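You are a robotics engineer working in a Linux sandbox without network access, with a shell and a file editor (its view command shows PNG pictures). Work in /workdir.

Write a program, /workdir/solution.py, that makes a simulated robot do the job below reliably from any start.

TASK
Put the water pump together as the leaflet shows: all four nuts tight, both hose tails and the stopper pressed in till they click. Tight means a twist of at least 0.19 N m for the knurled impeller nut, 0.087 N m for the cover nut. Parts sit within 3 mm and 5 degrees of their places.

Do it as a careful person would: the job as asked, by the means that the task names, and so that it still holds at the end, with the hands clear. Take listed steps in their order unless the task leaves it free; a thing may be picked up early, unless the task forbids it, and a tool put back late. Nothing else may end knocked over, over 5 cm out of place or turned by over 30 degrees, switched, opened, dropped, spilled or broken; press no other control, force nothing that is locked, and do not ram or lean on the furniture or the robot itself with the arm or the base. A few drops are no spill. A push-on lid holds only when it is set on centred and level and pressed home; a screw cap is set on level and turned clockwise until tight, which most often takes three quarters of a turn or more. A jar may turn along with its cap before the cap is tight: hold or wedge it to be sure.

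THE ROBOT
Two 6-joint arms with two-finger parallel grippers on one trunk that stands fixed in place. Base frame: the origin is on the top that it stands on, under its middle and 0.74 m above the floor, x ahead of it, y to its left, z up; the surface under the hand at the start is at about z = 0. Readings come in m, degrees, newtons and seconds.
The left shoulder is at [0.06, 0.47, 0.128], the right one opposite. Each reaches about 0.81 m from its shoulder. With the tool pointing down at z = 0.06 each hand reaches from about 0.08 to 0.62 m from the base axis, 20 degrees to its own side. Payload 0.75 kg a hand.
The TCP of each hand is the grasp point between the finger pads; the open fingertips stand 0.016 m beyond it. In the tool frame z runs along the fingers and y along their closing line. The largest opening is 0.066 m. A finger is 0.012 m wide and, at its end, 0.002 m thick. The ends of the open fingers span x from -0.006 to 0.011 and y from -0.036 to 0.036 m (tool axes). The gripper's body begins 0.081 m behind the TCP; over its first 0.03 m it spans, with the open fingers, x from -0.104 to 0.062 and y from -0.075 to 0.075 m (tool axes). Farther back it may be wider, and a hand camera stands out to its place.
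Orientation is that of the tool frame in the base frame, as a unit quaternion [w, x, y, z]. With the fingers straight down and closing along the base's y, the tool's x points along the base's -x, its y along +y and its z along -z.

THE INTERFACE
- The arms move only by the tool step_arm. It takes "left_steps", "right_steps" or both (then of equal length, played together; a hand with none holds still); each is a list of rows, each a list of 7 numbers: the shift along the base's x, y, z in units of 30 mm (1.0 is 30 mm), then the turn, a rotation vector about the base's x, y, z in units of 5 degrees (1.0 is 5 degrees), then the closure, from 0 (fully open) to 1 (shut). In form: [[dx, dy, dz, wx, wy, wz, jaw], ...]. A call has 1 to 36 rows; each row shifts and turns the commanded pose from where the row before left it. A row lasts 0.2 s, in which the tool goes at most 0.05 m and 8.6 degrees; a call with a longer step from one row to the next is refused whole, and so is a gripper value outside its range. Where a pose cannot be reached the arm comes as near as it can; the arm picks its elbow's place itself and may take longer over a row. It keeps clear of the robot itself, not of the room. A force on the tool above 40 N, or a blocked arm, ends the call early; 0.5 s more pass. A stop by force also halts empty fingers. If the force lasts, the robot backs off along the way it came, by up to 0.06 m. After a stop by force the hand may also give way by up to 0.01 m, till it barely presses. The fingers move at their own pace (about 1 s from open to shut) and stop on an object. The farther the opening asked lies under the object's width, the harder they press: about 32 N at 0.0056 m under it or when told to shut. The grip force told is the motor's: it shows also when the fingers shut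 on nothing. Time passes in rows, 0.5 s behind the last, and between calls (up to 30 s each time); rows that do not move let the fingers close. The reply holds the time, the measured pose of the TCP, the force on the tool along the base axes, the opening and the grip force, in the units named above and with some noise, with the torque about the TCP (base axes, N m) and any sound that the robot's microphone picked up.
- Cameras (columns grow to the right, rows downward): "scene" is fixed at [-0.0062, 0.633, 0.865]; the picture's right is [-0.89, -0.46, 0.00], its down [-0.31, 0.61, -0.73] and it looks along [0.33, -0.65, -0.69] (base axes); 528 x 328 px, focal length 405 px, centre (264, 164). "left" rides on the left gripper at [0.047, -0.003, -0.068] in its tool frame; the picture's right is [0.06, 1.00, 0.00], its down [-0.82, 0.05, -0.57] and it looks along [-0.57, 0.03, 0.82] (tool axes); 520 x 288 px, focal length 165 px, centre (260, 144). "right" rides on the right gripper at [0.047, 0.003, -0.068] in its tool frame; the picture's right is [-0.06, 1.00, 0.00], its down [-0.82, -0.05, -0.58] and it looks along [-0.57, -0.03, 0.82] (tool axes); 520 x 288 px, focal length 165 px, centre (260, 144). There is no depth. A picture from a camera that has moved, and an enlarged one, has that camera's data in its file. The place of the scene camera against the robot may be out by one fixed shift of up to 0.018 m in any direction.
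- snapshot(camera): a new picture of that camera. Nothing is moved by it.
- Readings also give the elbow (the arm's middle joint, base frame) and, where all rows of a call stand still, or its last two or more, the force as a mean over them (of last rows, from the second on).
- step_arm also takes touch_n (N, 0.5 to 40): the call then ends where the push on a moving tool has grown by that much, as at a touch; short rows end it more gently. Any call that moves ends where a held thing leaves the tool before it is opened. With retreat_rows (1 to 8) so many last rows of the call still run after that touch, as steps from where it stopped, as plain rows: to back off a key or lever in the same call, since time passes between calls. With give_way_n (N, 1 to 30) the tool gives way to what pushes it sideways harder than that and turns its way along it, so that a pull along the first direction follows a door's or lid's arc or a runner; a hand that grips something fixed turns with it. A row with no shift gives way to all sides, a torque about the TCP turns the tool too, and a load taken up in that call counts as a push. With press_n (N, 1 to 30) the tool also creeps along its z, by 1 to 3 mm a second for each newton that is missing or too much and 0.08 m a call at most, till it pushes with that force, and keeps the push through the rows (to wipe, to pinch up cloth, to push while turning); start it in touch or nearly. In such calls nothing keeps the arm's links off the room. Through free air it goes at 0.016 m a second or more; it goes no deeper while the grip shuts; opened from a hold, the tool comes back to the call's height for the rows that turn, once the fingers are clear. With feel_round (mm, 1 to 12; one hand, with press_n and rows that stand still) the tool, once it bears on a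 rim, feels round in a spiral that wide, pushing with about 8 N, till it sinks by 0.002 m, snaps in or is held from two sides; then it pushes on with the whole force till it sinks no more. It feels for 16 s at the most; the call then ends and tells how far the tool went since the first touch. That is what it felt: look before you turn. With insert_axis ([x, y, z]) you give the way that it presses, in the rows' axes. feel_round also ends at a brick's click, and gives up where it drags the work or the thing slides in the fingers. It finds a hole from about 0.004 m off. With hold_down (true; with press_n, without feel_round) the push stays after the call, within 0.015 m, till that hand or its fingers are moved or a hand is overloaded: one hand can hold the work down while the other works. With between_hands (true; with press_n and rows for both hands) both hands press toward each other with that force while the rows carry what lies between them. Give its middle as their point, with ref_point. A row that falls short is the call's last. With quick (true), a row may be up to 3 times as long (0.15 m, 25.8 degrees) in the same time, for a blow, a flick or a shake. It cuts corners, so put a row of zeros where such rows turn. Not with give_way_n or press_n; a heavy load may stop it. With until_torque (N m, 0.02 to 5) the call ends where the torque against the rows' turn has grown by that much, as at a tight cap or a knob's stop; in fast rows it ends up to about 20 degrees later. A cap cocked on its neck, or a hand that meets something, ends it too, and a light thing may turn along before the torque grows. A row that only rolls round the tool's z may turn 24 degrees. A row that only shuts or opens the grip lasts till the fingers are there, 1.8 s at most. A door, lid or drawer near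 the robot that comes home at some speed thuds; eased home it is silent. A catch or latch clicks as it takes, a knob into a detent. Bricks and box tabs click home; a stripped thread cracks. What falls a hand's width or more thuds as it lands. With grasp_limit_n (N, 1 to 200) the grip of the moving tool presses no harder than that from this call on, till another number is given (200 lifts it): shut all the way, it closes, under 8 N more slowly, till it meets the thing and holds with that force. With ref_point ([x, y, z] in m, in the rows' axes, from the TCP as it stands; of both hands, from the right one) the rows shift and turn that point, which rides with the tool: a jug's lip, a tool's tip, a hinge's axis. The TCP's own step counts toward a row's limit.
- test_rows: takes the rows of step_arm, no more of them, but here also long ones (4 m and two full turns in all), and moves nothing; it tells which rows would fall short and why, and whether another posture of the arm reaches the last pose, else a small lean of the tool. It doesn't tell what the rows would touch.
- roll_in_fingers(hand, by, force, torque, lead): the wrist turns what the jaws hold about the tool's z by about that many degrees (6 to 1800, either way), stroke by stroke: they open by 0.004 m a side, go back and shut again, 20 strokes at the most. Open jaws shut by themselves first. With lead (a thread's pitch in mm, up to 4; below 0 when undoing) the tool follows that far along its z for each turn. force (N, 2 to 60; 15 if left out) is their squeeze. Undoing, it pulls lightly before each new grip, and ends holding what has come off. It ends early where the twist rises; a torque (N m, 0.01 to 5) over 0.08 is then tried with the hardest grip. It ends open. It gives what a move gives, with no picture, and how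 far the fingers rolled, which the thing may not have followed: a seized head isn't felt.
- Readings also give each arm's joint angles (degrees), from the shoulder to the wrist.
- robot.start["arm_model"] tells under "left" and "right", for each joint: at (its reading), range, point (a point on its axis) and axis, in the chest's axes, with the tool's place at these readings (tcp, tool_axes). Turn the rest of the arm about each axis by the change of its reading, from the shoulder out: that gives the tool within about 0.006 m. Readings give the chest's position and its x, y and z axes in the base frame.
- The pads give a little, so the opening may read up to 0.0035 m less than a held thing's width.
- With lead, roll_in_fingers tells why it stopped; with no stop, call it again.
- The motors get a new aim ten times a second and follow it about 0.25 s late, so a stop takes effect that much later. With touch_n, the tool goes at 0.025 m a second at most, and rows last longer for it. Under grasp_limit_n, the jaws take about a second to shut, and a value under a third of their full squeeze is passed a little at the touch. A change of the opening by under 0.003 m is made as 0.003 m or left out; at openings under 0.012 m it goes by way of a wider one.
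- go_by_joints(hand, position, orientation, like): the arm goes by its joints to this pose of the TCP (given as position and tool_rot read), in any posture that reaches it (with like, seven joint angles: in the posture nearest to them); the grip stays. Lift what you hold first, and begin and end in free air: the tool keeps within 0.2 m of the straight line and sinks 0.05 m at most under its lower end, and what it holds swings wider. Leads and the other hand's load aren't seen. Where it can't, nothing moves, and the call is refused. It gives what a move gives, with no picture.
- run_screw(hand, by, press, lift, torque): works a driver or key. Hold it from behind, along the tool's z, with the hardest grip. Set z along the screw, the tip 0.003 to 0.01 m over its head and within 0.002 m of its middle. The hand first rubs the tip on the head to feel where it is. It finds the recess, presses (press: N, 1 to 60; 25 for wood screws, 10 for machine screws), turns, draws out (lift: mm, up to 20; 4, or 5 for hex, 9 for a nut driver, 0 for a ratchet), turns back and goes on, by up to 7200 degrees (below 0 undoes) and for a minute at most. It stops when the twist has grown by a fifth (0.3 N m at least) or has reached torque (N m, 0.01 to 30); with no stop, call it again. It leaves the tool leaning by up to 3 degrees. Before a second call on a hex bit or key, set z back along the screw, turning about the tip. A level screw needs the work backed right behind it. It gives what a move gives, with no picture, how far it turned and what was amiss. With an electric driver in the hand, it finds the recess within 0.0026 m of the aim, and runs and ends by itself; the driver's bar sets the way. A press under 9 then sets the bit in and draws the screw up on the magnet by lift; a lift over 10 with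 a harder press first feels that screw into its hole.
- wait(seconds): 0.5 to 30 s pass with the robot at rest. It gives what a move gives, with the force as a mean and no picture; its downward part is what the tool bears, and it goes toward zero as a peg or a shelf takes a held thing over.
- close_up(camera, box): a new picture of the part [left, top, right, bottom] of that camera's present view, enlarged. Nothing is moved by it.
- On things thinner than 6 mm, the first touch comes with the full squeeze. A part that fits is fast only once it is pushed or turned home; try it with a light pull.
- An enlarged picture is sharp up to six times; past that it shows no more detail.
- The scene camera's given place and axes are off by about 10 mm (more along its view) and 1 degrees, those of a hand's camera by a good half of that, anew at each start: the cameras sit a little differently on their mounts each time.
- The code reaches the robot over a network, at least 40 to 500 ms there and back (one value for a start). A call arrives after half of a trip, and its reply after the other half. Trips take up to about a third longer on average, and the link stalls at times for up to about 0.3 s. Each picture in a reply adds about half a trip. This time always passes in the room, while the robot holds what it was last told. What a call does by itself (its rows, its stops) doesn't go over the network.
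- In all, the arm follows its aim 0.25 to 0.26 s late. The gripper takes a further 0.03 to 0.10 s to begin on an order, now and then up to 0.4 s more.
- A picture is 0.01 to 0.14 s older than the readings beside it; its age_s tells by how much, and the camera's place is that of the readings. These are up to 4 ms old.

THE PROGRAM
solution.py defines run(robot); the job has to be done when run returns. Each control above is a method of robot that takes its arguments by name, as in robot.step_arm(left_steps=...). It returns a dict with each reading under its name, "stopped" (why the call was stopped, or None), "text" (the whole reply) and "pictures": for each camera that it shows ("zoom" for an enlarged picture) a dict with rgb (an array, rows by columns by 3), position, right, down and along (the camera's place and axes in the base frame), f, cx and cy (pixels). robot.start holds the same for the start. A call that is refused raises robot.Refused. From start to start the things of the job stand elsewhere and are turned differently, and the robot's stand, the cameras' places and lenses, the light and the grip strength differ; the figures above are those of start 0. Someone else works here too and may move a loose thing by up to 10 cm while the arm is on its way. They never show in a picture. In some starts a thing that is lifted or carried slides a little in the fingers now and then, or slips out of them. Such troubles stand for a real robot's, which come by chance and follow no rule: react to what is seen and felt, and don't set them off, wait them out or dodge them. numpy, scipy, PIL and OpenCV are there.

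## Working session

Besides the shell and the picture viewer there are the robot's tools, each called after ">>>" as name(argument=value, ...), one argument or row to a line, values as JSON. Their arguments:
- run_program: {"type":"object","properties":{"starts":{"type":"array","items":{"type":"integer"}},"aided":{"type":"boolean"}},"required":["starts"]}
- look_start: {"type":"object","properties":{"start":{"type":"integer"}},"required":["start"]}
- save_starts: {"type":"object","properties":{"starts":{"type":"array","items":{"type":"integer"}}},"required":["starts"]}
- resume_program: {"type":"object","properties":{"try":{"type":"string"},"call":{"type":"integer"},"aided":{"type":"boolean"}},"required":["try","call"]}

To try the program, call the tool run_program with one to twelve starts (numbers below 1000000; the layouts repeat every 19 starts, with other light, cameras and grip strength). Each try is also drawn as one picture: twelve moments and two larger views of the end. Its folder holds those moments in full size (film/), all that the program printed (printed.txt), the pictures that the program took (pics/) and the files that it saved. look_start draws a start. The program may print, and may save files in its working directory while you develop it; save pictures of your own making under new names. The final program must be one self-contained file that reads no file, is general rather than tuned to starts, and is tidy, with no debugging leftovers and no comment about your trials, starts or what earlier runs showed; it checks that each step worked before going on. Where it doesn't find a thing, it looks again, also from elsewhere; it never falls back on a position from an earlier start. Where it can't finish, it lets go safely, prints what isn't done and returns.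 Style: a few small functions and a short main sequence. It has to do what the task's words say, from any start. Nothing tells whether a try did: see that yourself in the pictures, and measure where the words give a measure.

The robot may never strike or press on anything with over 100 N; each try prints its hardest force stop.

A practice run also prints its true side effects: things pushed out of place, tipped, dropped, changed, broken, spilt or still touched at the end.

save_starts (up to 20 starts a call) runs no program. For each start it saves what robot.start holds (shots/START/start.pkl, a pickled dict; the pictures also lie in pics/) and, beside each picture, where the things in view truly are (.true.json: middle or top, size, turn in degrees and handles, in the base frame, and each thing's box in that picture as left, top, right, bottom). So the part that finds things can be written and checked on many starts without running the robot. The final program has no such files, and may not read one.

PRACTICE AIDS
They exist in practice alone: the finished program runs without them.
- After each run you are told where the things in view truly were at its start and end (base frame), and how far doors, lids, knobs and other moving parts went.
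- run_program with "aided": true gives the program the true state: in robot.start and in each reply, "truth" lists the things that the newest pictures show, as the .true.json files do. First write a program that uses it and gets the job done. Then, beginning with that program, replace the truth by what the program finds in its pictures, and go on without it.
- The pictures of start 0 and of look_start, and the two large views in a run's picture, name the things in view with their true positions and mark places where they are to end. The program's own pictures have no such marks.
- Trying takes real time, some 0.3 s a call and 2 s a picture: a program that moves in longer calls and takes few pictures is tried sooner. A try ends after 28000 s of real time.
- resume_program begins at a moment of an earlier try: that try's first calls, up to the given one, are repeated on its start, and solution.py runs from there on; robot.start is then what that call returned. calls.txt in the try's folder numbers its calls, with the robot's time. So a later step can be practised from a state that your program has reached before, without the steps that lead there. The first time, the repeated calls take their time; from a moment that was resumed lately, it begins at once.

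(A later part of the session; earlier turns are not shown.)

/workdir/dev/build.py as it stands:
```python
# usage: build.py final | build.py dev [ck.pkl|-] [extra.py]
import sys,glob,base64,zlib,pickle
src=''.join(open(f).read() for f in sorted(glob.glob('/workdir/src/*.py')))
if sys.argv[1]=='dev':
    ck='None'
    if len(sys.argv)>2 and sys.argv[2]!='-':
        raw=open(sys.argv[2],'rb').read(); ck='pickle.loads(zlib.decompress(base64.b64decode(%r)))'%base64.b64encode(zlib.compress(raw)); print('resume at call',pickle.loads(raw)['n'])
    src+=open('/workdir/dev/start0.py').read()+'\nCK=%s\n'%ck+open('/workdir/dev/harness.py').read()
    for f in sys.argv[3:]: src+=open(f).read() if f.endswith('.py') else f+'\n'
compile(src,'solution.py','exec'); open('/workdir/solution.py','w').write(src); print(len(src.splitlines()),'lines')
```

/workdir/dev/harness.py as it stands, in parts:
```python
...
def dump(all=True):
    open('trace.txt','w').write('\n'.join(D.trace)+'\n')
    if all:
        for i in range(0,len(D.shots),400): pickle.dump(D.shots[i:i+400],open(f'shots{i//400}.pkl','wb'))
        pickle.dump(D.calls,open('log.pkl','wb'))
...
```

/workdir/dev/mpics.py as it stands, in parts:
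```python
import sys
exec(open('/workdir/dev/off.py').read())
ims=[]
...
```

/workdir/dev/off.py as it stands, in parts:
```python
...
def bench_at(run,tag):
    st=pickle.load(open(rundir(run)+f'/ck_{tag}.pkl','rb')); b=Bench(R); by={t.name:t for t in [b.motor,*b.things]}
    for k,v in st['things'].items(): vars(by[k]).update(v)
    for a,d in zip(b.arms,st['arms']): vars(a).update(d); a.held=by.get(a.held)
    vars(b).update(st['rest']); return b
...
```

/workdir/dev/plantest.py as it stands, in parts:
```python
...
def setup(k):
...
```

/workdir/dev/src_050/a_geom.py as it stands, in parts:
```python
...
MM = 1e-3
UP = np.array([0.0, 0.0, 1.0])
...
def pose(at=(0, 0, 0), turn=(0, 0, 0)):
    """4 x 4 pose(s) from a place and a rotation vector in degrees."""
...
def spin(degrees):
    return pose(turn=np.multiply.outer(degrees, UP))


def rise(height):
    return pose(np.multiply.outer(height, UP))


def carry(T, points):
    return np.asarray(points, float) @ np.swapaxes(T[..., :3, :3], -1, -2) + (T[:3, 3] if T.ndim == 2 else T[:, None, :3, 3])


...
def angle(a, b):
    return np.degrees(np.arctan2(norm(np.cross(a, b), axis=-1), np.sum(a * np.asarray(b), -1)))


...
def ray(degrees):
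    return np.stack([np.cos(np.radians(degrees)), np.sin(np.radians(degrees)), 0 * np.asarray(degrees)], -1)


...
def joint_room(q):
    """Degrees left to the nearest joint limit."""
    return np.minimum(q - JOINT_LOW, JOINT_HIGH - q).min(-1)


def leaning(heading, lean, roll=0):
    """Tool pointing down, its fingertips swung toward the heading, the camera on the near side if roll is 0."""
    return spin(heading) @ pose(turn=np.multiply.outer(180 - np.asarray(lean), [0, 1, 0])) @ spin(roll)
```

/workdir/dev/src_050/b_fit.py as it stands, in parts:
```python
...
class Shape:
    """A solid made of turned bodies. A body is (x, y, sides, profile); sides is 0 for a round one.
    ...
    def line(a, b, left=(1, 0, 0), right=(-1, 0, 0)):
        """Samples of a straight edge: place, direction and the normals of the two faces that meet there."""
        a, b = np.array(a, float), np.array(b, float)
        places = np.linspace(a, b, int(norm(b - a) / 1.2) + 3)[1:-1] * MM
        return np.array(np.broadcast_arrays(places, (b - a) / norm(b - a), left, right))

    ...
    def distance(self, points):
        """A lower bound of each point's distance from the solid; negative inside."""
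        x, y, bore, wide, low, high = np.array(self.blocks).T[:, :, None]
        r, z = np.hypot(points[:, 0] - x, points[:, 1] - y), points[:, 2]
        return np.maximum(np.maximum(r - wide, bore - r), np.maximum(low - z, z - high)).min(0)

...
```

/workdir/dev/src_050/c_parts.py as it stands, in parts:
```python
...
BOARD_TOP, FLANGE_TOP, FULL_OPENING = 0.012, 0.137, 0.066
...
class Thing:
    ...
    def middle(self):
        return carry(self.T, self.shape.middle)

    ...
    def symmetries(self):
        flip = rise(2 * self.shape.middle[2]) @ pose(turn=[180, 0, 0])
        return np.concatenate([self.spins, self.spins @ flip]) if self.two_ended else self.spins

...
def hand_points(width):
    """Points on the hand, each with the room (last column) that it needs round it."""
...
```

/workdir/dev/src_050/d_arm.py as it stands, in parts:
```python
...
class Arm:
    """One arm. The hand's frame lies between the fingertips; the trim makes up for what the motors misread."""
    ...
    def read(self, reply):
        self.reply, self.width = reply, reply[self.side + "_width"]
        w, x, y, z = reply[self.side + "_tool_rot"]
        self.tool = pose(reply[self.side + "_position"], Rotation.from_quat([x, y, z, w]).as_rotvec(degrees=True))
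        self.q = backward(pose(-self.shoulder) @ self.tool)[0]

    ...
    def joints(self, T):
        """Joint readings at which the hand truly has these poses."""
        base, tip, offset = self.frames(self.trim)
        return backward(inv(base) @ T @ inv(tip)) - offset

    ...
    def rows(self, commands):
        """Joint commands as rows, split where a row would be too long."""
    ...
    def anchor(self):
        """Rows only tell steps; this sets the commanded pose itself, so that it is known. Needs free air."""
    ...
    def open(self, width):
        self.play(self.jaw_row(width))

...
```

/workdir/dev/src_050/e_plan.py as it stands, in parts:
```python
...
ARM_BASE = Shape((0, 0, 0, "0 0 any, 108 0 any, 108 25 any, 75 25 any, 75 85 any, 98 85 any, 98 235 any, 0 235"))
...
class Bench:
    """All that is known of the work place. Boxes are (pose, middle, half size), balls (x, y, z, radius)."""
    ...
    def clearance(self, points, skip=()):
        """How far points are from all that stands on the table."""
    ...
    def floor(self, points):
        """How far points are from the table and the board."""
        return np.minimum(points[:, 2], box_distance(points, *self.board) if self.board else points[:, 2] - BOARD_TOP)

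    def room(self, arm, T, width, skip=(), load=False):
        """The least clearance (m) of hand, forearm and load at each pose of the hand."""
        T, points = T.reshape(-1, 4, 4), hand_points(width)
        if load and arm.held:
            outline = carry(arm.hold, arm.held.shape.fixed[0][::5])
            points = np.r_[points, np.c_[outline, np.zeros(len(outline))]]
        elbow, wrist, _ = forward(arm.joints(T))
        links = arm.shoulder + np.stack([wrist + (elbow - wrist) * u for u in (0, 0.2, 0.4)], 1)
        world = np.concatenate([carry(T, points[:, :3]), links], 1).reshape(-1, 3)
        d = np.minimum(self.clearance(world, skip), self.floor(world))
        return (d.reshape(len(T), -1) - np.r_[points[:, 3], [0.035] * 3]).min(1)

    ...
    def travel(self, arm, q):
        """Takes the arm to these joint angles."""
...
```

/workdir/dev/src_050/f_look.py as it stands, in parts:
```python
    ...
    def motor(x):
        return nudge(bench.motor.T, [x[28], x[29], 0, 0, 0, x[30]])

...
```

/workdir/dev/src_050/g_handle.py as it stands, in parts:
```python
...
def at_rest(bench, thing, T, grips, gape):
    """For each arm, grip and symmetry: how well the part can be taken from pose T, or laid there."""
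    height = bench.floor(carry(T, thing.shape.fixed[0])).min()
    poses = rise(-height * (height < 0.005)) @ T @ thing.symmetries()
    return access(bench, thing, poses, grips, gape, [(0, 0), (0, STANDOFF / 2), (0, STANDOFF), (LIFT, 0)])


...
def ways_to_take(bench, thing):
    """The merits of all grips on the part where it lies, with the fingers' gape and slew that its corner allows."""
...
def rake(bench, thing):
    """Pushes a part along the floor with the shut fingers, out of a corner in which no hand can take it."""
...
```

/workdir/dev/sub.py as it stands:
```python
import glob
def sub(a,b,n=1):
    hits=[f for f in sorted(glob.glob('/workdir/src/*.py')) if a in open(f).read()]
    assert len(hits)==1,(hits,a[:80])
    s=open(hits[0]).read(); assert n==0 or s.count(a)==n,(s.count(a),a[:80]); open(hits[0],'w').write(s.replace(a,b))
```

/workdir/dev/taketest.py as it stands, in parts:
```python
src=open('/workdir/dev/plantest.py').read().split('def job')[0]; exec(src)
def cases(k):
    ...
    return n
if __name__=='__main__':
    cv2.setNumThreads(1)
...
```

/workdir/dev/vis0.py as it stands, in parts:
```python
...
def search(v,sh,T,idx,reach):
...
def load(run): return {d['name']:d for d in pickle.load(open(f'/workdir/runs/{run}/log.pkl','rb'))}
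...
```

```bash
cd /workdir && W=150 dev/tr 048_start97 771 823 'CK'; cat > /tmp/c2.py <<'E'
exec(open('/workdir/dev/off.py').read())
b=bench_at('048_start97','6'); th=min(b.things[6:9],key=lambda t:t.middle[1]); print(th.middle,th.T[:3,2])
a=b.arms[1]
def why(T,width):
    P=hand_points(width); W=carry(T,P[:,:3]); out={}
    out['base']=(ARM_BASE.distance(W-a.shoulder*[1,1,0])-P[:,3]); out['floor']=b.floor(W)-P[:,3]; t=b.things[10]; out['tail']=t.shape.distance(carry(inv(t.T),W))-P[:,3]
    return ' '.join(f"{k} {v.min()*1e3:.0f}@{(P[v.argmin(),:3]*1e3).round().astype(int)}" for k,v in out.items())
for gape,slew in [(12, 0), (12, 15), (12, -15), (8, 0), (14, 28), (14, -28), (5, 0)]:
    grips,cost=th.grips(slew); m=at_rest(b,th,th.T,grips,gape*MM); print(gape,slew,m.max())
    T=(rise(.002)@th.T@th.symmetries())[None]@grips[:,None]; T=T.reshape(-1,4,4); ok=(angle(T[:,:3,2],-UP)<78)&(abs(T[:,2,1])<.45); T=T[ok]
    q=a.joints(T); T=T[joint_room(q)>-3]; r=b.room(a,T,th.width+gape*MM,[th]); sc=np.minimum(r*1e3,joint_room(a.joints(T))-2)
    for i in np.argsort(-sc)[:2]:
        print('   ',a.joints(T[i]).round(),'lean',angle(T[i,:3,2],-UP).round(),why(T[i],th.width+gape*MM),[(b.room(a,X,th.width+gape*MM,[th])[0].round(3),joint_room(a.joints(X))[0].round()) for X in (T[i]@rise(-.045),rise(.035)@T[i])].__repr__().replace('np.float64',''))
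E
OMP_NUM_THREADS=1 python3 /tmp/c2.py
```

```text
 771 see_on_seat r cover 0.71 [-0.4 -0.8 0 -0.1 -0.1] true[3 1 0] tilt 0/0
 771 #### cover nut 1
 771 plan cover nut 1 0 right lean 21/15 tip [0 0 11] open 24 slew RELAY [225.4 20.9 17.1]
 771 pick cover nut 1
 775 sight r cover nut 1 24 0.84 [0.7 -0.4 1 0 -4.5] true[6 1 1] tilt 90/88
 776 arrive r [0 -0.9 -0.2] x1
 777 sight r cover nut 1 24 0.85 [0.2 0 0.5 -0.6 -1.2] true[6 1 1] tilt 90/89
 779 arrive r [0.2 0.6 0.3] x2
 780 shut r 200 10.4
 782 sight r cover nut 1 24 0.73 [0.1 -0.8 -0.1 -1.4 -0.7] true[5 1 1] tilt 90/90
 782 set_down r
 785 TEXT heard: thud 
 785 DROP cover nut 1 [394.3 -170.3 275]
 785 !! travel Failed('dropped')
 785 come_clear l
 787 come_clear r
 791 seek_on_pump cover nut 1 0
 794 sweep [393 -168.2 275.7]
 798 examine [312.1 -259.7] 196 2 0
 800 recognise cover nut 3 [311.6 -259.7] 131 2 0.55 [313.1 -259 15.4] true[4 1 2] tilt 90/89
 800 plan cover nut 1 0.333 right lean 30/0 tip [0 -1.5 9.2] open 30 RELAY [244.4 14.3 17.1]
 800 pick cover nut 1
 804 sight r cover nut 1 24 0.73 [-1 -0.3 -0.3 -0.1 0.2] true[5 1 2] tilt 90/89
 805 arrive r [1.6 0.5 1.6] x1
 806 sight r cover nut 1 24 0.69 [0 -0.3 0.6 0.1 0.4] true[5 2 1] tilt 90/89
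 810 arrive r [0.2 -0.6 -0.6] x4
 811 shut r 200 17.7
 813 sight r cover nut 1 24 0.77 [0 0.1 -1.1 0.4 1.2] true[5 2 2] tilt 89/89
 813 set_down r
 816 arrive r [-0.1 2.5 1.9] x1
 820 touch_down r 3.09 34.8/0 34.1/3 34.1/4 34.1/12
 820 release r
 823 plan cover nut 1 0.333 right lean 44/45 tip [-1.4 0 9.6] open 24
 823 pick cover nut 1
[ 0.18 -0.38  0.  ] [ 0.97  0.22 -0.1 ]
12 0 -6.7904304890021425
    [[ 26.   4. 135.   9.  59.   9.]] lean 21.0 base 2@[ 60 -22 -79] floor 2@[ -8 -18 -10] tail 0@[-16  27 -31] [((0.017), (31.0)), ((0.002), (28.0))]
    [[ 26.   4. 135.   9.  59.   9.]] lean 21.0 base 1@[ 60 -22 -79] floor 1@[-11 -21 -16] tail -1@[-16  27 -31] [((0.016), (31.0)), ((0.001), (28.0))]
12 15 -inf
    [[ 22.   5. 135.  11.  58.  18.]] lean 21.0 base 6@[ 60 -22 -79] floor -0@[ -8  18 -10] tail 2@[-16  27 -31] [((0.019), (31.0)), ((0.006), (28.0))]
    [[ 22.   5. 135.  12.  57.  18.]] lean 21.0 base 5@[ 60 -22 -79] floor -1@[-11  21 -16] tail 1@[-16  27 -31] [((0.019), (31.0)), ((0.005), (27.0))]
12 -15 -5.419011303525918
    [[ 22.   3. 136.  11.  58.  19.]] lean 21.0 base 1@[ 60 -22 -79] floor 4@[-11  21 -16] tail 1@[-16  27 -31] [((0.015), (30.0)), ((0.001), (27.0))]
    [[ 22.   3. 136.  12.  58.  18.]] lean 21.0 base 1@[ 60 -22 -79] floor 2@[-11  21 -16] tail 1@[-16  27 -31] [((0.014), (30.0)), ((0.001), (27.0))]
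8 0 -4.744257623123053
    [[ 26.   4. 135.   9.  59.   9.]] lean 21.0 base 2@[ 60 -22 -79] floor 2@[ -8 -16 -10] tail 1@[-16  25 -31] [((0.017), (31.0)), ((0.002), (28.0))]
    [[ 26.   4. 135.   9.  59.   9.]] lean 21.0 base 1@[ 60 -22 -79] floor 1@[-11 -19 -16] tail 1@[-19  29 -40] [((0.016), (31.0)), ((0.001), (28.0))]
14 28 -10.730275196966216
    [[  13.   13.  131.   18.   68. -161.]] lean 36.0 base 10@[ -97   25 -106] floor 0@[  8 -22 -16] tail 5@[ 11 -28 -31] [((0.02), (8.0)), ((0.01), (9.0))]
    [[  5.   6. 137.  25.  59.   4.]] lean 30.0 base 0@[ 60 -22 -79] floor -1@[-7 17 -5] tail 10@[  7  19 -10] [((0.011), (29.0)), ((0.0), (25.0))]
14 -28 -inf
    [[ 33.   4. 135.   3.  60.  50.]] lean 20.0 base -0@[ 30 -75 -97] floor -0@[-11  22 -16] tail -0@[ 10  25 -23] [((0.015), (32.0)), ((-0.0), (28.0))]
    [[ 19.   2. 137.  14.  58.  27.]] lean 21.0 base -1@[ 30 -75 -97] floor -1@[ -8  19 -10] tail 6@[  8  22 -16] [((0.015), (29.0)), ((-0.001), (26.0))]
5 0 -4.6028318198087295
    [[ 26.   4. 135.   9.  59.   9.]] lean 21.0 base 2@[ 60 -22 -79] floor 3@[ -8 -14 -10] tail 2@[-19  28 -40] [((0.017), (31.0)), ((0.002), (28.0))]
    [[ 26.   4. 135.   9.  59.   9.]] lean 21.0 base 1@[ 60 -22 -79] floor 1@[-11 -17 -16] tail 1@[-19  28 -40] [((0.016), (31.0)), ((0.001), (28.0))]
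```

```bash
cd /workdir && ls runs/050_start211/film; python3 - <<'E'
import cv2,numpy as np,glob
fs=sorted(glob.glob('/workdir/runs/050_start211/film/*.png')); ims=[cv2.imread(f) for f in fs]; print([i.shape for i in ims])
E
```

```text
00_0s.png
01_80s.png
02_226s.png
03_447s.png
04_766s.png
05_1168s.png
06_1597s.png
07_2442s.png
08_2853s.png
09_3332s.png
10_4097s.png
11_4711s.png
[(400, 640, 3), (400, 640, 3), (400, 640, 3), (400, 640, 3), (400, 640, 3), (400, 640, 3), (400, 640, 3), (400, 640, 3), (400, 640, 3), (400, 640, 3), (400, 640, 3), (400, 640, 3)]
```

```bash
cd /workdir && grep -n "^ARM_BASE" dev/src_*/*.py | cut -c1-220; grep -l test_rows dev/*.py; grep -h "TEXT\|STOP" runs/04[4-9]*/trace.txt | sed -E 's/^ *[0-9]+ +//; s/[0-9]+/N/g' | cut -c1-150 | sort | uniq -c | sort -rn | head -20; python3 - <<'E'
import cv2,numpy as np
ims=[cv2.imread('/workdir/runs/050_start211/film/'+f)[0:230,380:600] for f in ('02_226s.png','04_766s.png','07_2442s.png','09_3332s.png')]
cv2.imwrite('/tmp/v.png',cv2.resize((255*(np.hstack(ims)/255.)**.6).astype(np.uint8),None,fx=1.5,fy=1.5,interpolation=cv2.INTER_CUBIC))
E
```

```text
dev/src_046/e_plan.py:5:ARM_BASE = Shape((0, 0, 0, "0 0 any, 108 0 any, 108 25 any, 75 25 any, 75 220 any, 0 220"))
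dev/src_047/e_plan.py:5:ARM_BASE = Shape((0, 0, 0, "0 0 any, 108 0 any, 108 25 any, 75 25 any, 75 220 any, 0 220"))
dev/src_047b/e_plan.py:5:ARM_BASE = Shape((0, 0, 0, "0 0 any, 108 0 any, 108 25 any, 75 25 any, 75 220 any, 0 220"))
dev/src_048/e_plan.py:5:ARM_BASE = Shape((0, 0, 0, "0 0 any, 108 0 any, 108 25 any, 75 25 any, 75 85 any, 98 85 any, 98 235 any, 0 235"))
dev/src_049/e_plan.py:5:ARM_BASE = Shape((0, 0, 0, "0 0 any, 108 0 any, 108 25 any, 75 25 any, 75 85 any, 98 85 any, 98 235 any, 0 235"))
dev/src_050/e_plan.py:5:ARM_BASE = Shape((0, 0, 0, "0 0 any, 108 0 any, 108 25 any, 75 25 any, 75 85 any, 98 85 any, 98 235 any, 0 235"))
dev/src_old/e_plan.py:5:ARM_BASE = Shape((0, 0, 0, "0 0 any, 100 0 any, 100 25 any, 55 25 any, 55 180 any, 0 180"))
    105 TEXT heard: snap 
     26 STOP step_arm stopped in row N (left hand): the force on the tool passed its limit at N N (the readings are from after the stop); the commanded pose i
     16 STOP step_arm stopped in row N (right hand): the held thing left the tool; the commanded pose is now the measured one
     15 TEXT heard: thud 
     15 STOP step_arm stopped in row N (left hand): the held thing left the tool; the commanded pose is now the measured one
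     10 TEXT right hand out of reach, approached as far as the arm can: row N (row N: the arm would meet the robot's body; short by N.N m and N.N degrees) 
      9 STOP step_arm stopped in row N (right hand): the force on the tool passed its limit at N N (the readings are from after the stop); the commanded pose 
      5 STOP step_arm stopped in row N (left hand): the arm was blocked; the commanded pose is now the measured one
      3 TEXT right hand out of reach, approached as far as the arm can: row N (row N: joint N at its end (N is at the shoulder); short by N.N m and N.N degree
      3 TEXT left hand out of reach, approached as far as the arm can: row N (row N: the arm would meet the robot's body; short by N.N m and N.N degrees) 
      2 TEXT heard: thud, thud 
      1 TEXT left hand out of reach, approached as far as the arm can: row N (row N: the arm can't take that pose from this posture; short by N.N m and N.N de
      1 TEXT heard: thud, thud, thud, thud 
      1 TEXT heard: thud, thud, thud 
      1 TEXT heard: thud ['heard', 'stops so far']
```

View /tmp/v.png

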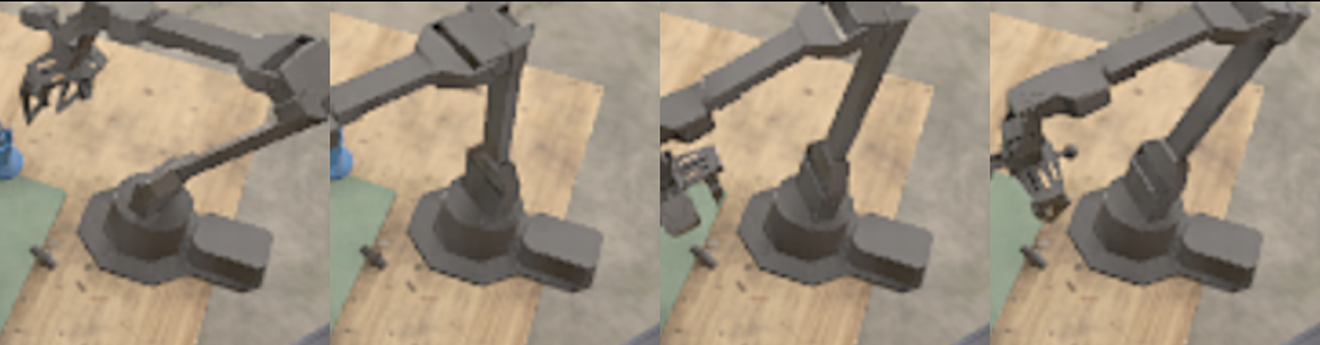

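```bash
cd /workdir && cat > dev/selfcol.py <<'E'
def run(robot):
    b=Bench(robot); a=b.arms[1]; q0=np.array([20.,-5,100,0,70,0]); b.travel(a,q0); a.command=q0; a.anchor()
    rng=np.random.default_rng(int(abs(robot.start['left_position'][0])*1e4)+int(abs(robot.start['right_position'][1])*1e7)); out=[]
    while len(out)<500:
        h=rng.uniform(0,70); p=a.shoulder*[1,1,0]+ray(h)*rng.uniform(.11,.27)+UP*rng.uniform(0,.09)
        T=pose(p,np.r_[rng.normal(size=2)*20,0])@leaning(h,0,rng.uniform(-180,180)); q=a.joints(T)[0]
        if joint_room(q)<0: continue
        P=hand_points(.024); d=(ARM_BASE.distance(carry(T,P[:,:3])-a.shoulder*[1,1,0])-P[:,3]).min()
        if not -.045<d<.012: continue
        a.command=q0; a.jaw=1-.024/.066; rows=a.rows([np.r_[q0[:5],q[5]],np.r_[q[0],q0[1:3],q[3:]],q])
        if len(rows)>36: continue
        r=robot.test_rows(right_steps=rows); out.append((T,q,len(rows),r['text']))
    pickle.dump(out,open('self.pkl','wb'))
    for o in out[:4]: print(o[2],o[3][:300])
E
python3 dev/build.py dev - dev/selfcol.py
```

```text
1925 lines
```

>>> run_program(
  starts=[0,1,2,3],
  aided=true,
)

```text
start 0: the program ran to its end; ended at 78 s after 503 calls; force stops 0; side effects: none; picture: runs/051_start0/film.png
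truly, at the start (base frame, m): ceramic seal ring middle [0.312, 0.094, 0.016], turned -84.0 degrees; sprung shaft seal middle [0.438, 0.002, 0.019], turned -85.0 degrees; brass impeller middle [0.202, 0.141, 0.019], turned 12.0 degrees; pump gasket middle [0.4, 0.095, 0.026], turned -90.0 degrees; pump cover middle [0.364, -0.424, 0.046], turned -46.0 degrees; inlet strainer middle [0.369, -0.277, 0.028], turned 25.0 degrees; knurled impeller nut middle [0.48, -0.179, 0.018], turned 180.0 degrees; cover nut middle [0.282, 0.016, 0.017], turned -177.0 degrees; cover nut middle [0.422, -0.238, 0.017], turned -177.0 degrees; cover nut middle [0.495, -0.133, 0.017], turned -176.0 degrees; black hose tail middle [0.17, -0.347, 0.014], turned 62.0 degrees; orange hose tail middle [0.491, -0.069, 0.026], turned 33.0 degrees; priming stopper middle [0.203, -0.145, 0.019], turned 133.0 degrees; pump motor middle [0.33, -0.15, 0.098], turned -90.0 degrees; pump work board middle [0.475, -0.15, 0.006], turned -90.0 degrees; nut driver middle [0.5, -0.35, 0.027], turned -90.0 degrees
truly, at the end (base frame, m): ceramic seal ring middle [0.312, 0.094, 0.016], turned -84.0 degrees; sprung shaft seal middle [0.438, 0.002, 0.019], turned -85.0 degrees; brass impeller middle [0.202, 0.141, 0.019], turned 12.0 degrees; pump gasket middle [0.4, 0.095, 0.026], turned -90.0 degrees; pump cover middle [0.364, -0.424, 0.046], turned -46.0 degrees; inlet strainer middle [0.369, -0.277, 0.028], turned 25.0 degrees; knurled impeller nut middle [0.48, -0.179, 0.018], turned 180.0 degrees; cover nut middle [0.282, 0.016, 0.017], turned -177.0 degrees; cover nut middle [0.422, -0.238, 0.017], turned -177.0 degrees; cover nut middle [0.495, -0.133, 0.017], turned -176.0 degrees; black hose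 tail middle [0.17, -0.347, 0.014], turned 62.0 degrees; orange hose tail middle [0.491, -0.069, 0.026], turned 33.0 degrees; priming stopper middle [0.203, -0.145, 0.019], turned 133.0 degrees; nut driver middle [0.5, -0.35, 0.027], turned -90.0 degrees; pump motor middle [0.33, -0.15, 0.098], turned -90.0 degrees; pump work board middle [0.475, -0.15, 0.006], turned -90.0 degrees
15 every row is in reach
23 right hand would fall short: row 23 (row 23: the arm would meet the robot's body; short by 0.01 m and 1.0 degrees; no clear posture reaches the last pose from here; it does with the tool turned by [-14.0, 4.0, -1.0] degrees about the base axes)
18 every row is in reach
15 every row is in reach

start 1: the program ran to its end; ended at 56 s after 503 calls; force stops 0; side effects: none; picture: runs/051_start1/film.png
truly, at the start (base frame, m): ceramic seal ring middle [0.205, 0.304, 0.016], turned 176.0 degrees; sprung shaft seal middle [0.224, 0.128, 0.019], turned 120.0 degrees; brass impeller middle [0.251, 0.384, 0.019], turned -95.0 degrees; pump gasket middle [0.4, 0.295, 0.026], turned -90.0 degrees; pump cover middle [0.316, -0.238, 0.046], turned 69.0 degrees; inlet strainer middle [0.341, 0.15, 0.028], turned 99.0 degrees; knurled impeller nut middle [0.493, 0.328, 0.018], turned 173.0 degrees; cover nut middle [0.273, -0.046, 0.017], turned -177.0 degrees; cover nut middle [0.212, -0.267, 0.017], turned -177.0 degrees; black hose tail middle [0.182, 0.072, 0.013], turned 170.0 degrees; orange hose tail middle [0.429, -0.25, 0.026], turned -68.0 degrees; priming stopper middle [0.211, -0.313, 0.007], turned -107.0 degrees; pump motor middle [0.33, 0.05, 0.098], turned -90.0 degrees; gasket rest middle [0.4, 0.295, 0.018], turned -90.0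 degrees; pump work board middle [0.475, 0.05, 0.006], turned -90.0 degrees; pump leaflet middle [0.644, 0.18, 0.145], turned -90.0 degrees
truly, at the end (base frame, m): ceramic seal ring middle [0.205, 0.304, 0.016], turned 176.0 degrees; sprung shaft seal middle [0.224, 0.128, 0.019], turned 120.0 degrees; brass impeller middle [0.251, 0.384, 0.019], turned -95.0 degrees; pump gasket middle [0.4, 0.295, 0.026], turned -90.0 degrees; pump cover middle [0.316, -0.238, 0.046], turned 69.0 degrees; inlet strainer middle [0.341, 0.15, 0.028], turned 99.0 degrees; knurled impeller nut middle [0.493, 0.328, 0.018], turned 173.0 degrees; cover nut middle [0.273, -0.046, 0.017], turned -177.0 degrees; cover nut middle [0.212, -0.267, 0.017], turned -177.0 degrees; black hose tail middle [0.182, 0.072, 0.013], turned 170.0 degrees; orange hose tail middle [0.429, -0.25, 0.026], turned -68.0 degrees; priming stopper middle [0.211, -0.313, 0.007], turned -107.0 degrees; nut driver middle [0.5, -0.15, 0.027], turned -90.0 degrees; pump motor middle [0.33, 0.05, 0.098], turned -90.0 degrees; gasket rest middle [0.4, 0.295, 0.018], turned -90.0 degrees; pump work board middle [0.475, 0.05, 0.006], turned -90.0 degrees
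16 every row is in reach
14 every row is in reach
10 every row is in reach
21 every row is in reach

start 2: the program ran to its end; ended at 69 s after 503 calls; force stops 0; side effects: none; picture: runs/051_start2/film.png
truly, at the start (base frame, m): ceramic seal ring middle [0.449, -0.165, 0.016], turned -137.0 degrees; sprung shaft seal middle [0.257, -0.262, 0.019], turned 166.0 degrees; brass impeller middle [0.281, 0.151, 0.019], turned -9.0 degrees; pump gasket middle [0.4, 0.095, 0.026], turned -90.0 degrees; pump cover middle [0.347, -0.517, 0.044], turned 116.0 degrees; inlet strainer middle [0.176, 0.0, 0.012], turned -90.0 degrees; knurled impeller nut middle [0.31, -0.323, 0.018], turned 33.0 degrees; cover nut middle [0.32, -0.272, 0.017], turned -175.0 degrees; cover nut middle [0.214, -0.076, 0.017], turned -176.0 degrees; black hose tail middle [0.189, -0.343, 0.017], turned -150.0 degrees; orange hose tail middle [0.36, -0.314, 0.026], turned -94.0 degrees; priming stopper middle [0.185, -0.132, 0.007], turned -155.0 degrees; pump motor middle [0.33, -0.15, 0.098], turned -90.0 degrees; nut driver middle [0.5, -0.35, 0.027], turned -90.0 degrees; pump work board middle [0.475, -0.15, 0.006], turned -90.0 degrees
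truly, at the end (base frame, m): ceramic seal ring middle [0.449, -0.165, 0.016], turned -137.0 degrees; sprung shaft seal middle [0.257, -0.262, 0.019], turned 166.0 degrees; brass impeller middle [0.281, 0.151, 0.019], turned -9.0 degrees; pump gasket middle [0.4, 0.095, 0.026], turned -90.0 degrees; pump cover middle [0.347, -0.517, 0.044], turned 116.0 degrees; inlet strainer middle [0.176, 0.0, 0.012], turned -90.0 degrees; knurled impeller nut middle [0.31, -0.323, 0.018], turned 33.0 degrees; cover nut middle [0.32, -0.272, 0.017], turned -175.0 degrees; cover nut middle [0.214, -0.076, 0.017], turned -176.0 degrees; black hose tail middle [0.189, -0.343, 0.017], turned -150.0 degrees; orange hose tail middle [0.36, -0.314, 0.026], turned -94.0 degrees; priming stopper middle [0.185, -0.132, 0.007], turned -155.0 degrees; nut driver middle [0.5, -0.35, 0.027], turned -90.0 degrees; pump motor middle [0.33, -0.15, 0.098], turned -90.0 degrees; pump work board middle [0.475, -0.15, 0.006], turned -90.0 degrees
28 every row is in reach
18 every row is in reach
12 every row is in reach
18 every row is in reach

start 3: the program ran to its end; ended at 37 s after 503 calls; force stops 0; side effects: none; picture: runs/051_start3/film.png
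truly, at the start (base frame, m): ceramic seal ring middle [0.21, -0.011, 0.016], turned -32.0 degrees; sprung shaft seal middle [0.209, 0.226, 0.019], turned -43.0 degrees; brass impeller middle [0.286, 0.368, 0.019], turned -26.0 degrees; pump gasket middle [0.4, 0.295, 0.026], turned -90.0 degrees; pump cover middle [0.37, -0.271, 0.046], turned 177.0 degrees; inlet strainer middle [0.336, 0.193, 0.028], turned -46.0 degrees; knurled impeller nut middle [0.187, 0.062, 0.006], turned -95.0 degrees; cover nut middle [0.22, -0.132, 0.017], turned -176.0 degrees; cover nut middle [0.227, 0.081, 0.017], turned -176.0 degrees; cover nut middle [0.384, -0.058, 0.017], turned -175.0 degrees; black hose tail middle [0.208, 0.142, 0.026], turned 81.0 degrees; orange hose tail middle [0.474, 0.113, 0.026], turned 67.0 degrees; priming stopper middle [0.19, -0.3, 0.007], turned -60.0 degrees; pump motor middle [0.33, 0.05, 0.098], turned -90.0 degrees; pump work board middle [0.475, 0.05, 0.006], turned -90.0 degrees; gasket rest middle [0.4, 0.295, 0.018], turned -90.0 degrees
truly, at the end (base frame, m): ceramic seal ring middle [0.21, -0.011, 0.016], turned -32.0 degrees; sprung shaft seal middle [0.209, 0.226, 0.019], turned -43.0 degrees; brass impeller middle [0.286, 0.368, 0.019], turned -26.0 degrees; pump gasket middle [0.4, 0.295, 0.026], turned -90.0 degrees; pump cover middle [0.37, -0.271, 0.046], turned 177.0 degrees; inlet strainer middle [0.336, 0.193, 0.028], turned -46.0 degrees; knurled impeller nut middle [0.187, 0.062, 0.006], turned -95.0 degrees; cover nut middle [0.22, -0.132, 0.017], turned -176.0 degrees; cover nut middle [0.227, 0.081, 0.017], turned -176.0 degrees; cover nut middle [0.384, -0.058, 0.017], turned -175.0 degrees; black hose tail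 middle [0.208, 0.142, 0.026], turned 81.0 degrees; orange hose tail middle [0.474, 0.113, 0.026], turned 67.0 degrees; priming stopper middle [0.19, -0.3, 0.007], turned -60.0 degrees; pump motor middle [0.33, 0.05, 0.098], turned -90.0 degrees; nut driver middle [0.5, -0.15, 0.027], turned -90.0 degrees; pump work board middle [0.475, 0.05, 0.006], turned -90.0 degrees
15 every row is in reach
20 right hand would fall short: row 20 (row 20: the arm would meet the robot's body; short by 0.012 m and 2.0 degrees; no clear posture reaches the last pose from here)
13 every row is in reach
18 every row is in reach
```

```bash
cd /workdir && cat > /tmp/c3.py <<'E'
exec(open('/workdir/dev/off.py').read())
O=sum((pickle.load(open(f'/workdir/runs/051_start{i}/self.pkl','rb')) for i in range(4)),[])
O=[o for o in O if 'every row' in o[3] or 'body' in o[3]]; print(len(O))
T=np.array([o[0] for o in O]); Q=np.array([o[1] for o in O]); bad=np.array(['body' in o[3] for o in O]); print(bad.mean())
b=Bench(R); a=b.arms[1]; P=hand_points(.024); W=carry(T,P[:,:3])-a.shoulder*[1,1,0]
D=(ARM_BASE.distance(W.reshape(-1,3)).reshape(len(T),-1)-P[:,3])*1e3
G={'fing':slice(0,108),'body':slice(108,138),'brack':slice(138,153),'cam':slice(153,157),'wrist':slice(157,158)}
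M=np.array([D[:,s].min(1) for s in G.values()]).T
if __name__=='__main__':
  for i,k in enumerate(G):
    sel=M.argmin(1)==i; print(k,sel.sum(),' '.join(f"{lo}:{(bad&sel&(M[:,i]>=lo)&(M[:,i]<lo+5)).sum()}/{(sel&(M[:,i]>=lo)&(M[:,i]<lo+5)).sum()}" for lo in range(-45,12,5)))
  # free-space picture: r,z of the hand points of all good poses
  im=np.full((640,4*320,3),255,np.uint8)
  for j,k in enumerate(list(G)[:4]):
    for w in W[~bad][:,G[k]].reshape(-1,3):
        r=np.hypot(*w[:2])*2e3
        if r<318: cv2.circle(im,(int(j*320+r),int(630-w[2]*2e3)),1,(0,0,0),-1)
    for r in range(0,160,20): cv2.line(im,(j*320+2*r,0),(j*320+2*r,640),(255,150,150),1); cv2.putText(im,str(r),(j*320+2*r,10),0,.35,(255,0,0))
  for z in range(0,300,20): cv2.line(im,(0,630-2*z),(1280,630-2*z),(150,150,255),1); cv2.putText(im,str(z),(0,630-2*z),0,.35,(0,0,255))
  cv2.imwrite('/tmp/v.png',im)
E
OMP_NUM_THREADS=1 python3 /tmp/c3.py
```

```text
2000
0.3395
fing 20 -45:0/0 -40:0/0 -35:0/0 -30:0/0 -25:0/0 -20:0/0 -15:0/0 -10:1/2 -5:5/5 0:1/1 5:4/7 10:4/5
body 1097 -45:55/80 -40:61/92 -35:64/80 -30:57/88 -25:48/101 -20:46/95 -15:32/99 -10:28/107 -5:11/96 0:11/105 5:6/119 10:1/35
brack 409 -45:14/38 -40:12/40 -35:7/37 -30:11/34 -25:11/39 -20:6/30 -15:3/34 -10:13/49 -5:3/33 0:1/36 5:2/28 10:0/11
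cam 374 -45:14/24 -40:15/25 -35:15/32 -30:22/40 -25:17/46 -20:13/31 -15:5/30 -10:4/35 -5:2/32 0:4/41 5:2/22 10:0/16
wrist 100 -45:13/16 -40:10/11 -35:7/9 -30:5/10 -25:3/8 -20:3/6 -15:4/10 -10:2/9 -5:1/7 0:0/6 5:0/7 10:0/1
```

View /tmp/v.png

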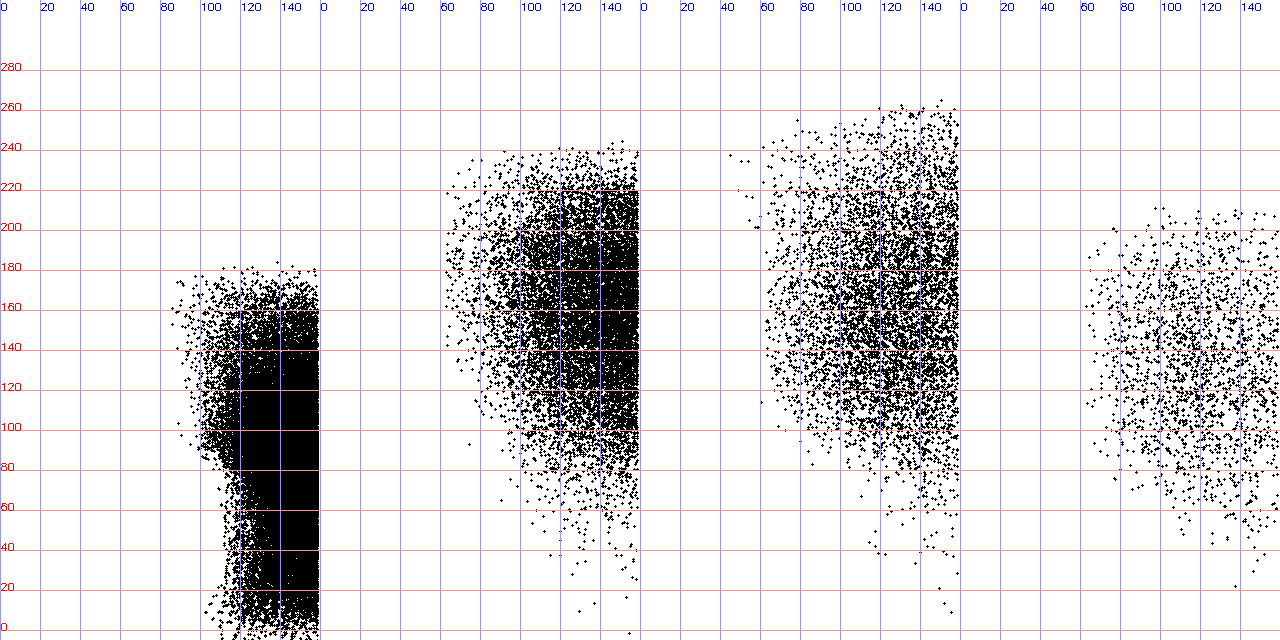

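```bash
cd /workdir && cat > /tmp/c4.py <<'E'
__name__='x'; exec(open('/tmp/c3.py').read())
im=np.full((400,5*260,3),255,np.uint8)
for j,(lo,hi) in enumerate([(0,30),(30,55),(55,78),(78,90),(90,130)]):
    w=W[~bad].reshape(-1,3)*1e3; w=w[(w[:,2]>lo)&(w[:,2]<hi)&(w[:,0]<170)]
    for p in w: cv2.circle(im,(int(j*260+p[0]*1.5),int(280-p[1]*1.5)),0,(0,0,0),-1)
    for r in range(0,170,50): cv2.line(im,(int(j*260+1.5*r),0),(int(j*260+1.5*r),400),(255,150,150),1)
for y in range(-50,200,50): cv2.line(im,(0,int(280-1.5*y)),(1300,int(280-1.5*y)),(150,150,255),1)
cv2.imwrite('/tmp/v.png',im)
Wm=W*1e3; pr=P[:,3]*1e3
res=[]
for hx,hy,hz,r in product(range(100,125,4),range(100,125,4),range(76,100,4),(40,50,60,70,80)):
    d=np.minimum((np.abs(Wm)-[hx,hy,hz]).max(2),np.hypot(Wm[...,0],Wm[...,1])-r); d=(d-pr).min(1)
    res.append(((bad&(d>0)).sum()*4+(~bad&(d<0)).sum(),(bad&(d>0)).sum(),(~bad&(d<0)).sum(),hx,hy,hz,r))
print(np.array(sorted(res)[:8])); print('old',(bad&(D.min(1)>0)).sum(),(~bad&(D.min(1)<0)).sum())
E
OMP_NUM_THREADS=1 python3 /tmp/c4.py
```

```text
2000
0.3395
[[518  25 418 124 104  76  50]
 [519  26 415 124 104  76  40]
 [522  18 450 124 108  76  50]
 [523  19 447 124 108  76  40]
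 [524  35 384 120 104  76  50]
 [525  28 413 120 108  76  50]
 [525  36 381 120 104  76  40]
 [526  29 410 120 108  76  40]]
old 36 917
```

View /tmp/v.png

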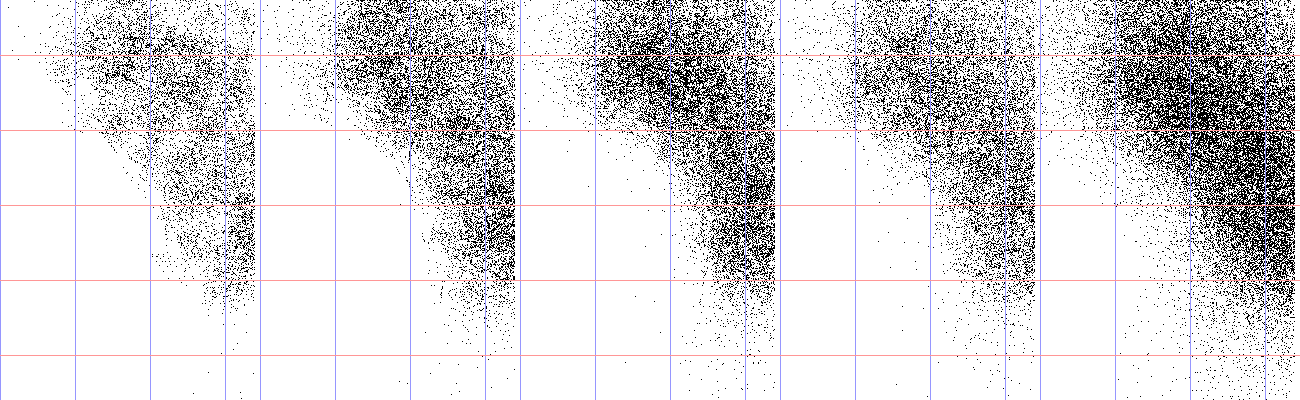

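```bash
cd /workdir && cat > /tmp/c5.py <<'E'
__name__='x'; exec(open('/tmp/c3.py').read())
im=np.full((420,6*215,3),255,np.uint8)
for j,d in enumerate([0,16,50,90,130,216]):
    w=(carry(T,[[0,0,-d*MM]])[:,0]-a.shoulder*[1,1,0])*1e3
    for p,x in sorted(zip(w.tolist(),bad),key=lambda e:-int(e[1])):
        r=np.hypot(*p[:2])
        if 60<r<200: cv2.circle(im,(int(j*215+(r-60)*1.5),int(410-p[2]*1.5)),1,(0,0,255) if x else (0,130,0),-1)
    for r in range(60,200,20): cv2.line(im,(int(j*215+1.5*(r-60)),0),(int(j*215+1.5*(r-60)),420),(255,190,190),1); cv2.putText(im,str(r),(int(j*215+1.5*(r-60)),10),0,.3,(255,0,0))
for z in range(0,280,40): cv2.line(im,(0,int(410-1.5*z)),(1300,int(410-1.5*z)),(190,190,190),1)
cv2.imwrite('/tmp/v.png',im)
E
OMP_NUM_THREADS=1 python3 /tmp/c5.py
```

```text
2000
0.3395
```

View /tmp/v.png

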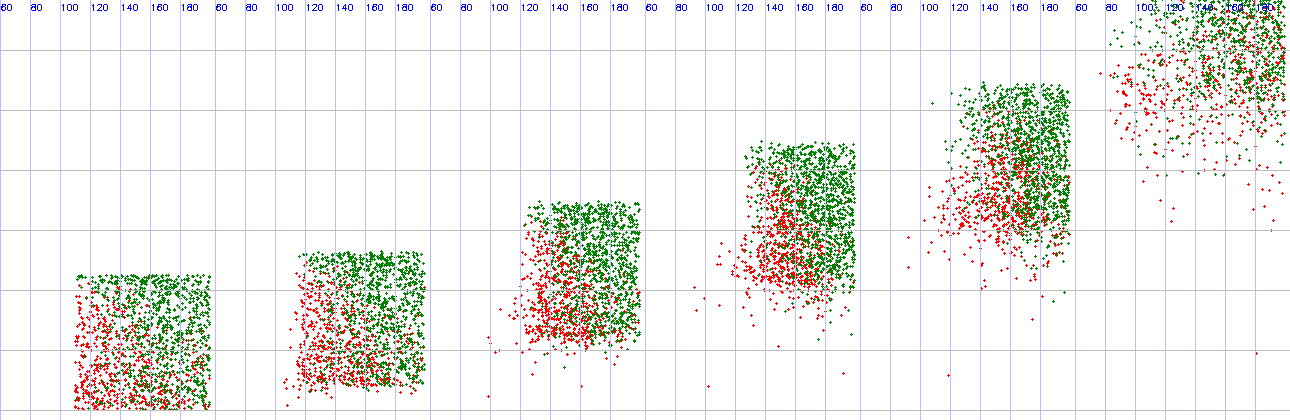

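```bash
cd /workdir && cat > /tmp/c6.py <<'E'
__name__='x'; exec(open('/tmp/c3.py').read())
import re
last=np.array([bool(re.search(r'\b%d \(row'%o[2],o[3])) for o in O]); print('last row among short',(last&bad).sum(),bad.sum())
print([o[3][:120] for o,l,x in zip(O,last,bad) if x and not l][:3])
from scipy.optimize import minimize
Rm=T[:,:3,:3]; t=(T[:,:3,3]-a.shoulder*[1,1,0])*1e3
def dist(x):
    S=x[5:].reshape(-1,4); S=np.r_[S,S*[1,-1,1,1]]
    w=S[:,:3]@np.swapaxes(Rm,1,2)+t[:,None]
    e=np.abs(w)-x[:3]; d=norm(e.clip(0),axis=2)+e.max(2).clip(max=0)
    d2=np.hypot(np.hypot(w[...,0],w[...,1]),(w[...,2]-x[4]).clip(0))-x[3]
    return (np.minimum(d,d2)-S[:,3]).min(1)
def loss(x): return np.logaddexp(0,np.where(bad,1,-1)*dist(x)/3).sum()+1e-3*((x-x0)**2).sum()
for k in range(4):
    x0=np.r_[100,100,75,60,140, 0,15,-10,12, 0,25,-45,25, 0,50,-95,30, -70,0,-120,30, 55,0,-90,20, 0,0,-150,45]+np.random.default_rng(k).normal(size=29)*5*(k>0)
    r=minimize(loss,x0,method='L-BFGS-B',options=dict(eps=.05,maxiter=120)); d=dist(r.x); print(round(r.fun),(bad&(d>0)).sum(),(~bad&(d<0)).sum(),r.x[:5].round(),r.x[5:].reshape(-1,4).round().tolist())
E
OMP_NUM_THREADS=1 python3 /tmp/c6.py
```

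```text
2000
0.3395
last row among short 679 679
[]
323 67 58 [ 44.  35.  51. -13. 115.] [[-2.0, 34.0, -21.0, 79.0], [-4.0, 39.0, -73.0, 96.0], [9.0, 71.0, -106.0, 74.0], [-116.0, 17.0, -143.0, 74.0], [82.0, 7.0, -106.0, 46.0], [-27.0, 38.0, -144.0, 89.0]]
325 66 58 [ 44.  35.  51. -18. 130.] [[-2.0, 34.0, -20.0, 79.0], [-4.0, 39.0, -72.0, 95.0], [9.0, 71.0, -105.0, 74.0], [-117.0, -18.0, -141.0, 73.0], [86.0, 5.0, -103.0, 44.0], [-29.0, -39.0, -144.0, 88.0]]
321 69 59 [ 44.  34.  51. -20. 136.] [[-2.0, 34.0, -21.0, 80.0], [-3.0, 39.0, -72.0, 96.0], [0.0, 58.0, -111.0, 88.0], [-115.0, 18.0, -143.0, 75.0], [83.0, -7.0, -105.0, 46.0], [4.0, 23.0, -163.0, 50.0]]
332 74 62 [ 42.  33.  49. -15. 113.] [[-1.0, 35.0, -19.0, 81.0], [-24.0, 55.0, -53.0, 71.0], [0.0, 43.0, -96.0, 103.0], [-115.0, 18.0, -142.0, 77.0], [88.0, -0.0, -102.0, 47.0], [0.0, 42.0, -160.0, 78.0]]
```

```bash
cd /workdir && cat > /tmp/c7.py <<'E'
__name__='x'; exec(open('/tmp/c3.py').read())
Wm=W*1e3; pr=P[:,3]*1e3; r=np.hypot(Wm[...,0],Wm[...,1]); z=Wm[...,2]
C={(R_,H):(np.maximum(r-R_,z-H)-pr).min(1)<.6 for R_ in range(60,140,4) for H in range(25,140,5)}
col=(np.maximum(r-66,z-235)-pr).min(1)<.6; plate=C[108,25]; keys=list(C); A=np.array([C[k] for k in keys])
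for wt in (1,2,4):
    best=[]
    for i,k in enumerate(keys):
        hit=A|A[i]|col|plate; fo=(bad&~hit).sum(1); fn=(~bad&hit).sum(1); j=(wt*fo+fn).argmin(); best.append((wt*fo[j]+fn[j],fo[j],fn[j],k,keys[j]))
    print(wt,min(best))
print((~bad&col).sum(), (~bad).sum())
E
OMP_NUM_THREADS=1 python3 /tmp/c7.py
```

```text
2000
0.3395
1 (np.int64(376), np.int64(99), np.int64(277), (80, 85), (120, 65))
2 (np.int64(437), np.int64(30), np.int64(377), (68, 90), (132, 65))
4 (np.int64(486), np.int64(22), np.int64(398), (128, 70), (132, 65))
180 1321
```

```bash
cd /workdir && python3 - <<'E'
exec(open('/workdir/dev/sub.py').read())
sub('''75 25 any, 75 85 any, 98 85 any, 98 235 any, 0 235"))
''','''75 25 any, 75 235 any, 0 235"))
KEEP_OFF = Shape((0, 0, 0, "0 0 any, 122 0 any, 122 65 any, 0 65"))     # the robot lets a hand no nearer to its arm's base
''')
sub('''        d = np.minimum(self.clearance(world, skip), self.floor(world))
''','''        d = np.min([self.clearance(world, skip), self.floor(world), KEEP_OFF.distance(world - arm.shoulder * [1, 1, 0])], 0)
''')
E
OMP_NUM_THREADS=1 python3 /tmp/c2.py | grep -v lean
cat > dev/cornertest.py <<'E'
src=open('/workdir/dev/plantest.py').read().split('def job')[0]; exec(src)
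if os.environ.get('OLD'):
    ARM_BASE = Shape((0, 0, 0, "0 0 any, 108 0 any, 108 25 any, 75 25 any, 75 85 any, 98 85 any, 98 235 any, 0 235")); KEEP_OFF=ARM_BASE
def lay(b,th,c,rng):
    tilt=90 if th.tilts[0]==90 or (90 in th.tilts and rng.random()<.5) else 0
    T=spin(rng.uniform(0,360))@pose(turn=[0,tilt,0])@pose(-th.shape.middle); P=carry(T,th.shape.fixed[0]); edge=b.motor.T[0,3]-.13
    if c[0]>edge+.004: c[2]=BOARD_TOP-P[:,2].min()
    else: c[2]=-P[:,2].min(); c[0]=min(c[0],edge-.0005-P[:,0].max())
    th.T=pose(c)@T
    return b.clearance(carry(th.T,th.shape.fixed[0]),[th]).min()
def case(k):
    rng=np.random.default_rng(k)
    while 1:
        b=setup(rng.choice([0,2,12,10])); i=rng.choice([0,1,3,6,7,8,9,10,11]); th=b.things[i]; nb=b.things[rng.integers(max(i+1,9),13)]
        for t in b.things: t.T=t.place if b.things.index(t)<i else None; t.mounted=t.T is not None
        c=np.array([b.motor.T[0,3]-.13+rng.uniform(-.03,.02),rng.uniform(max(b.motor.T[1,3]-.35,-.48),-.28),0])
        if lay(b,th,c,rng)>.012 and lay(b,nb,c+ray(rng.uniform(0,360))*rng.uniform(.035,.06),rng)>.012: return b,th,nb
def job(k):
    b,th,nb=case(k); ok=lambda t:ways_to_take(b,t)[0].max()>-np.inf
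    if ok(th): return 'ok'
    n=ok(nb); T=nb.T; nb.T=None; alone=ok(th); nb.T=None if n else T
    r='aside' if n and alone else 'stuck'
    if r=='stuck':
        class Go(Exception): pass
        def op(s,w): raise Go
        Arm.open=op
        try: rake(b,th)
        except Go: r='rake'
    print(k,th.name,r,n,alone,(th.middle*1e3).round(),'r',round(norm((th.middle-b.arms[1].shoulder)[:2])*1e3),th.T[:3,2].round(1),flush=True); return r
if __name__=='__main__':
    cv2.setNumThreads(1)
    from multiprocessing import Pool
    from collections import Counter
    print(Counter(Pool(2).map(job,range(80),1)))
E
sed -i '1i import os' dev/cornertest.py; export OMP_NUM_THREADS=1; time OLD=1 python3 dev/cornertest.py | tail -1; time python3 dev/cornertest.py
```

```text
[ 0.18 -0.38  0.  ] [ 0.97  0.22 -0.1 ]
12 0 -4.6958831157247705
12 15 -4.638559933088783
12 -15 -4.061042986423578
8 0 -3.7594232447374423
14 28 -6.027846223839501
14 -28 -inf
5 0 -3.3410024289640727
Counter({'ok': 76, 'rake': 2, 'stuck': 1, 'aside': 1})
24 cover nut 1 rake True False [ 192. -392.    5.] r 153 [-0.2 -1.   0. ]
55 cover nut 3 rake True False [ 140. -330.    5.] r 161 [0.4 0.9 0. ]
Counter({'ok': 78, 'rake': 2})
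real	0m13.920s
user	0m25.948s
sys	0m0.160s

real	0m12.206s
user	0m22.756s
sys	0m0.203s
```

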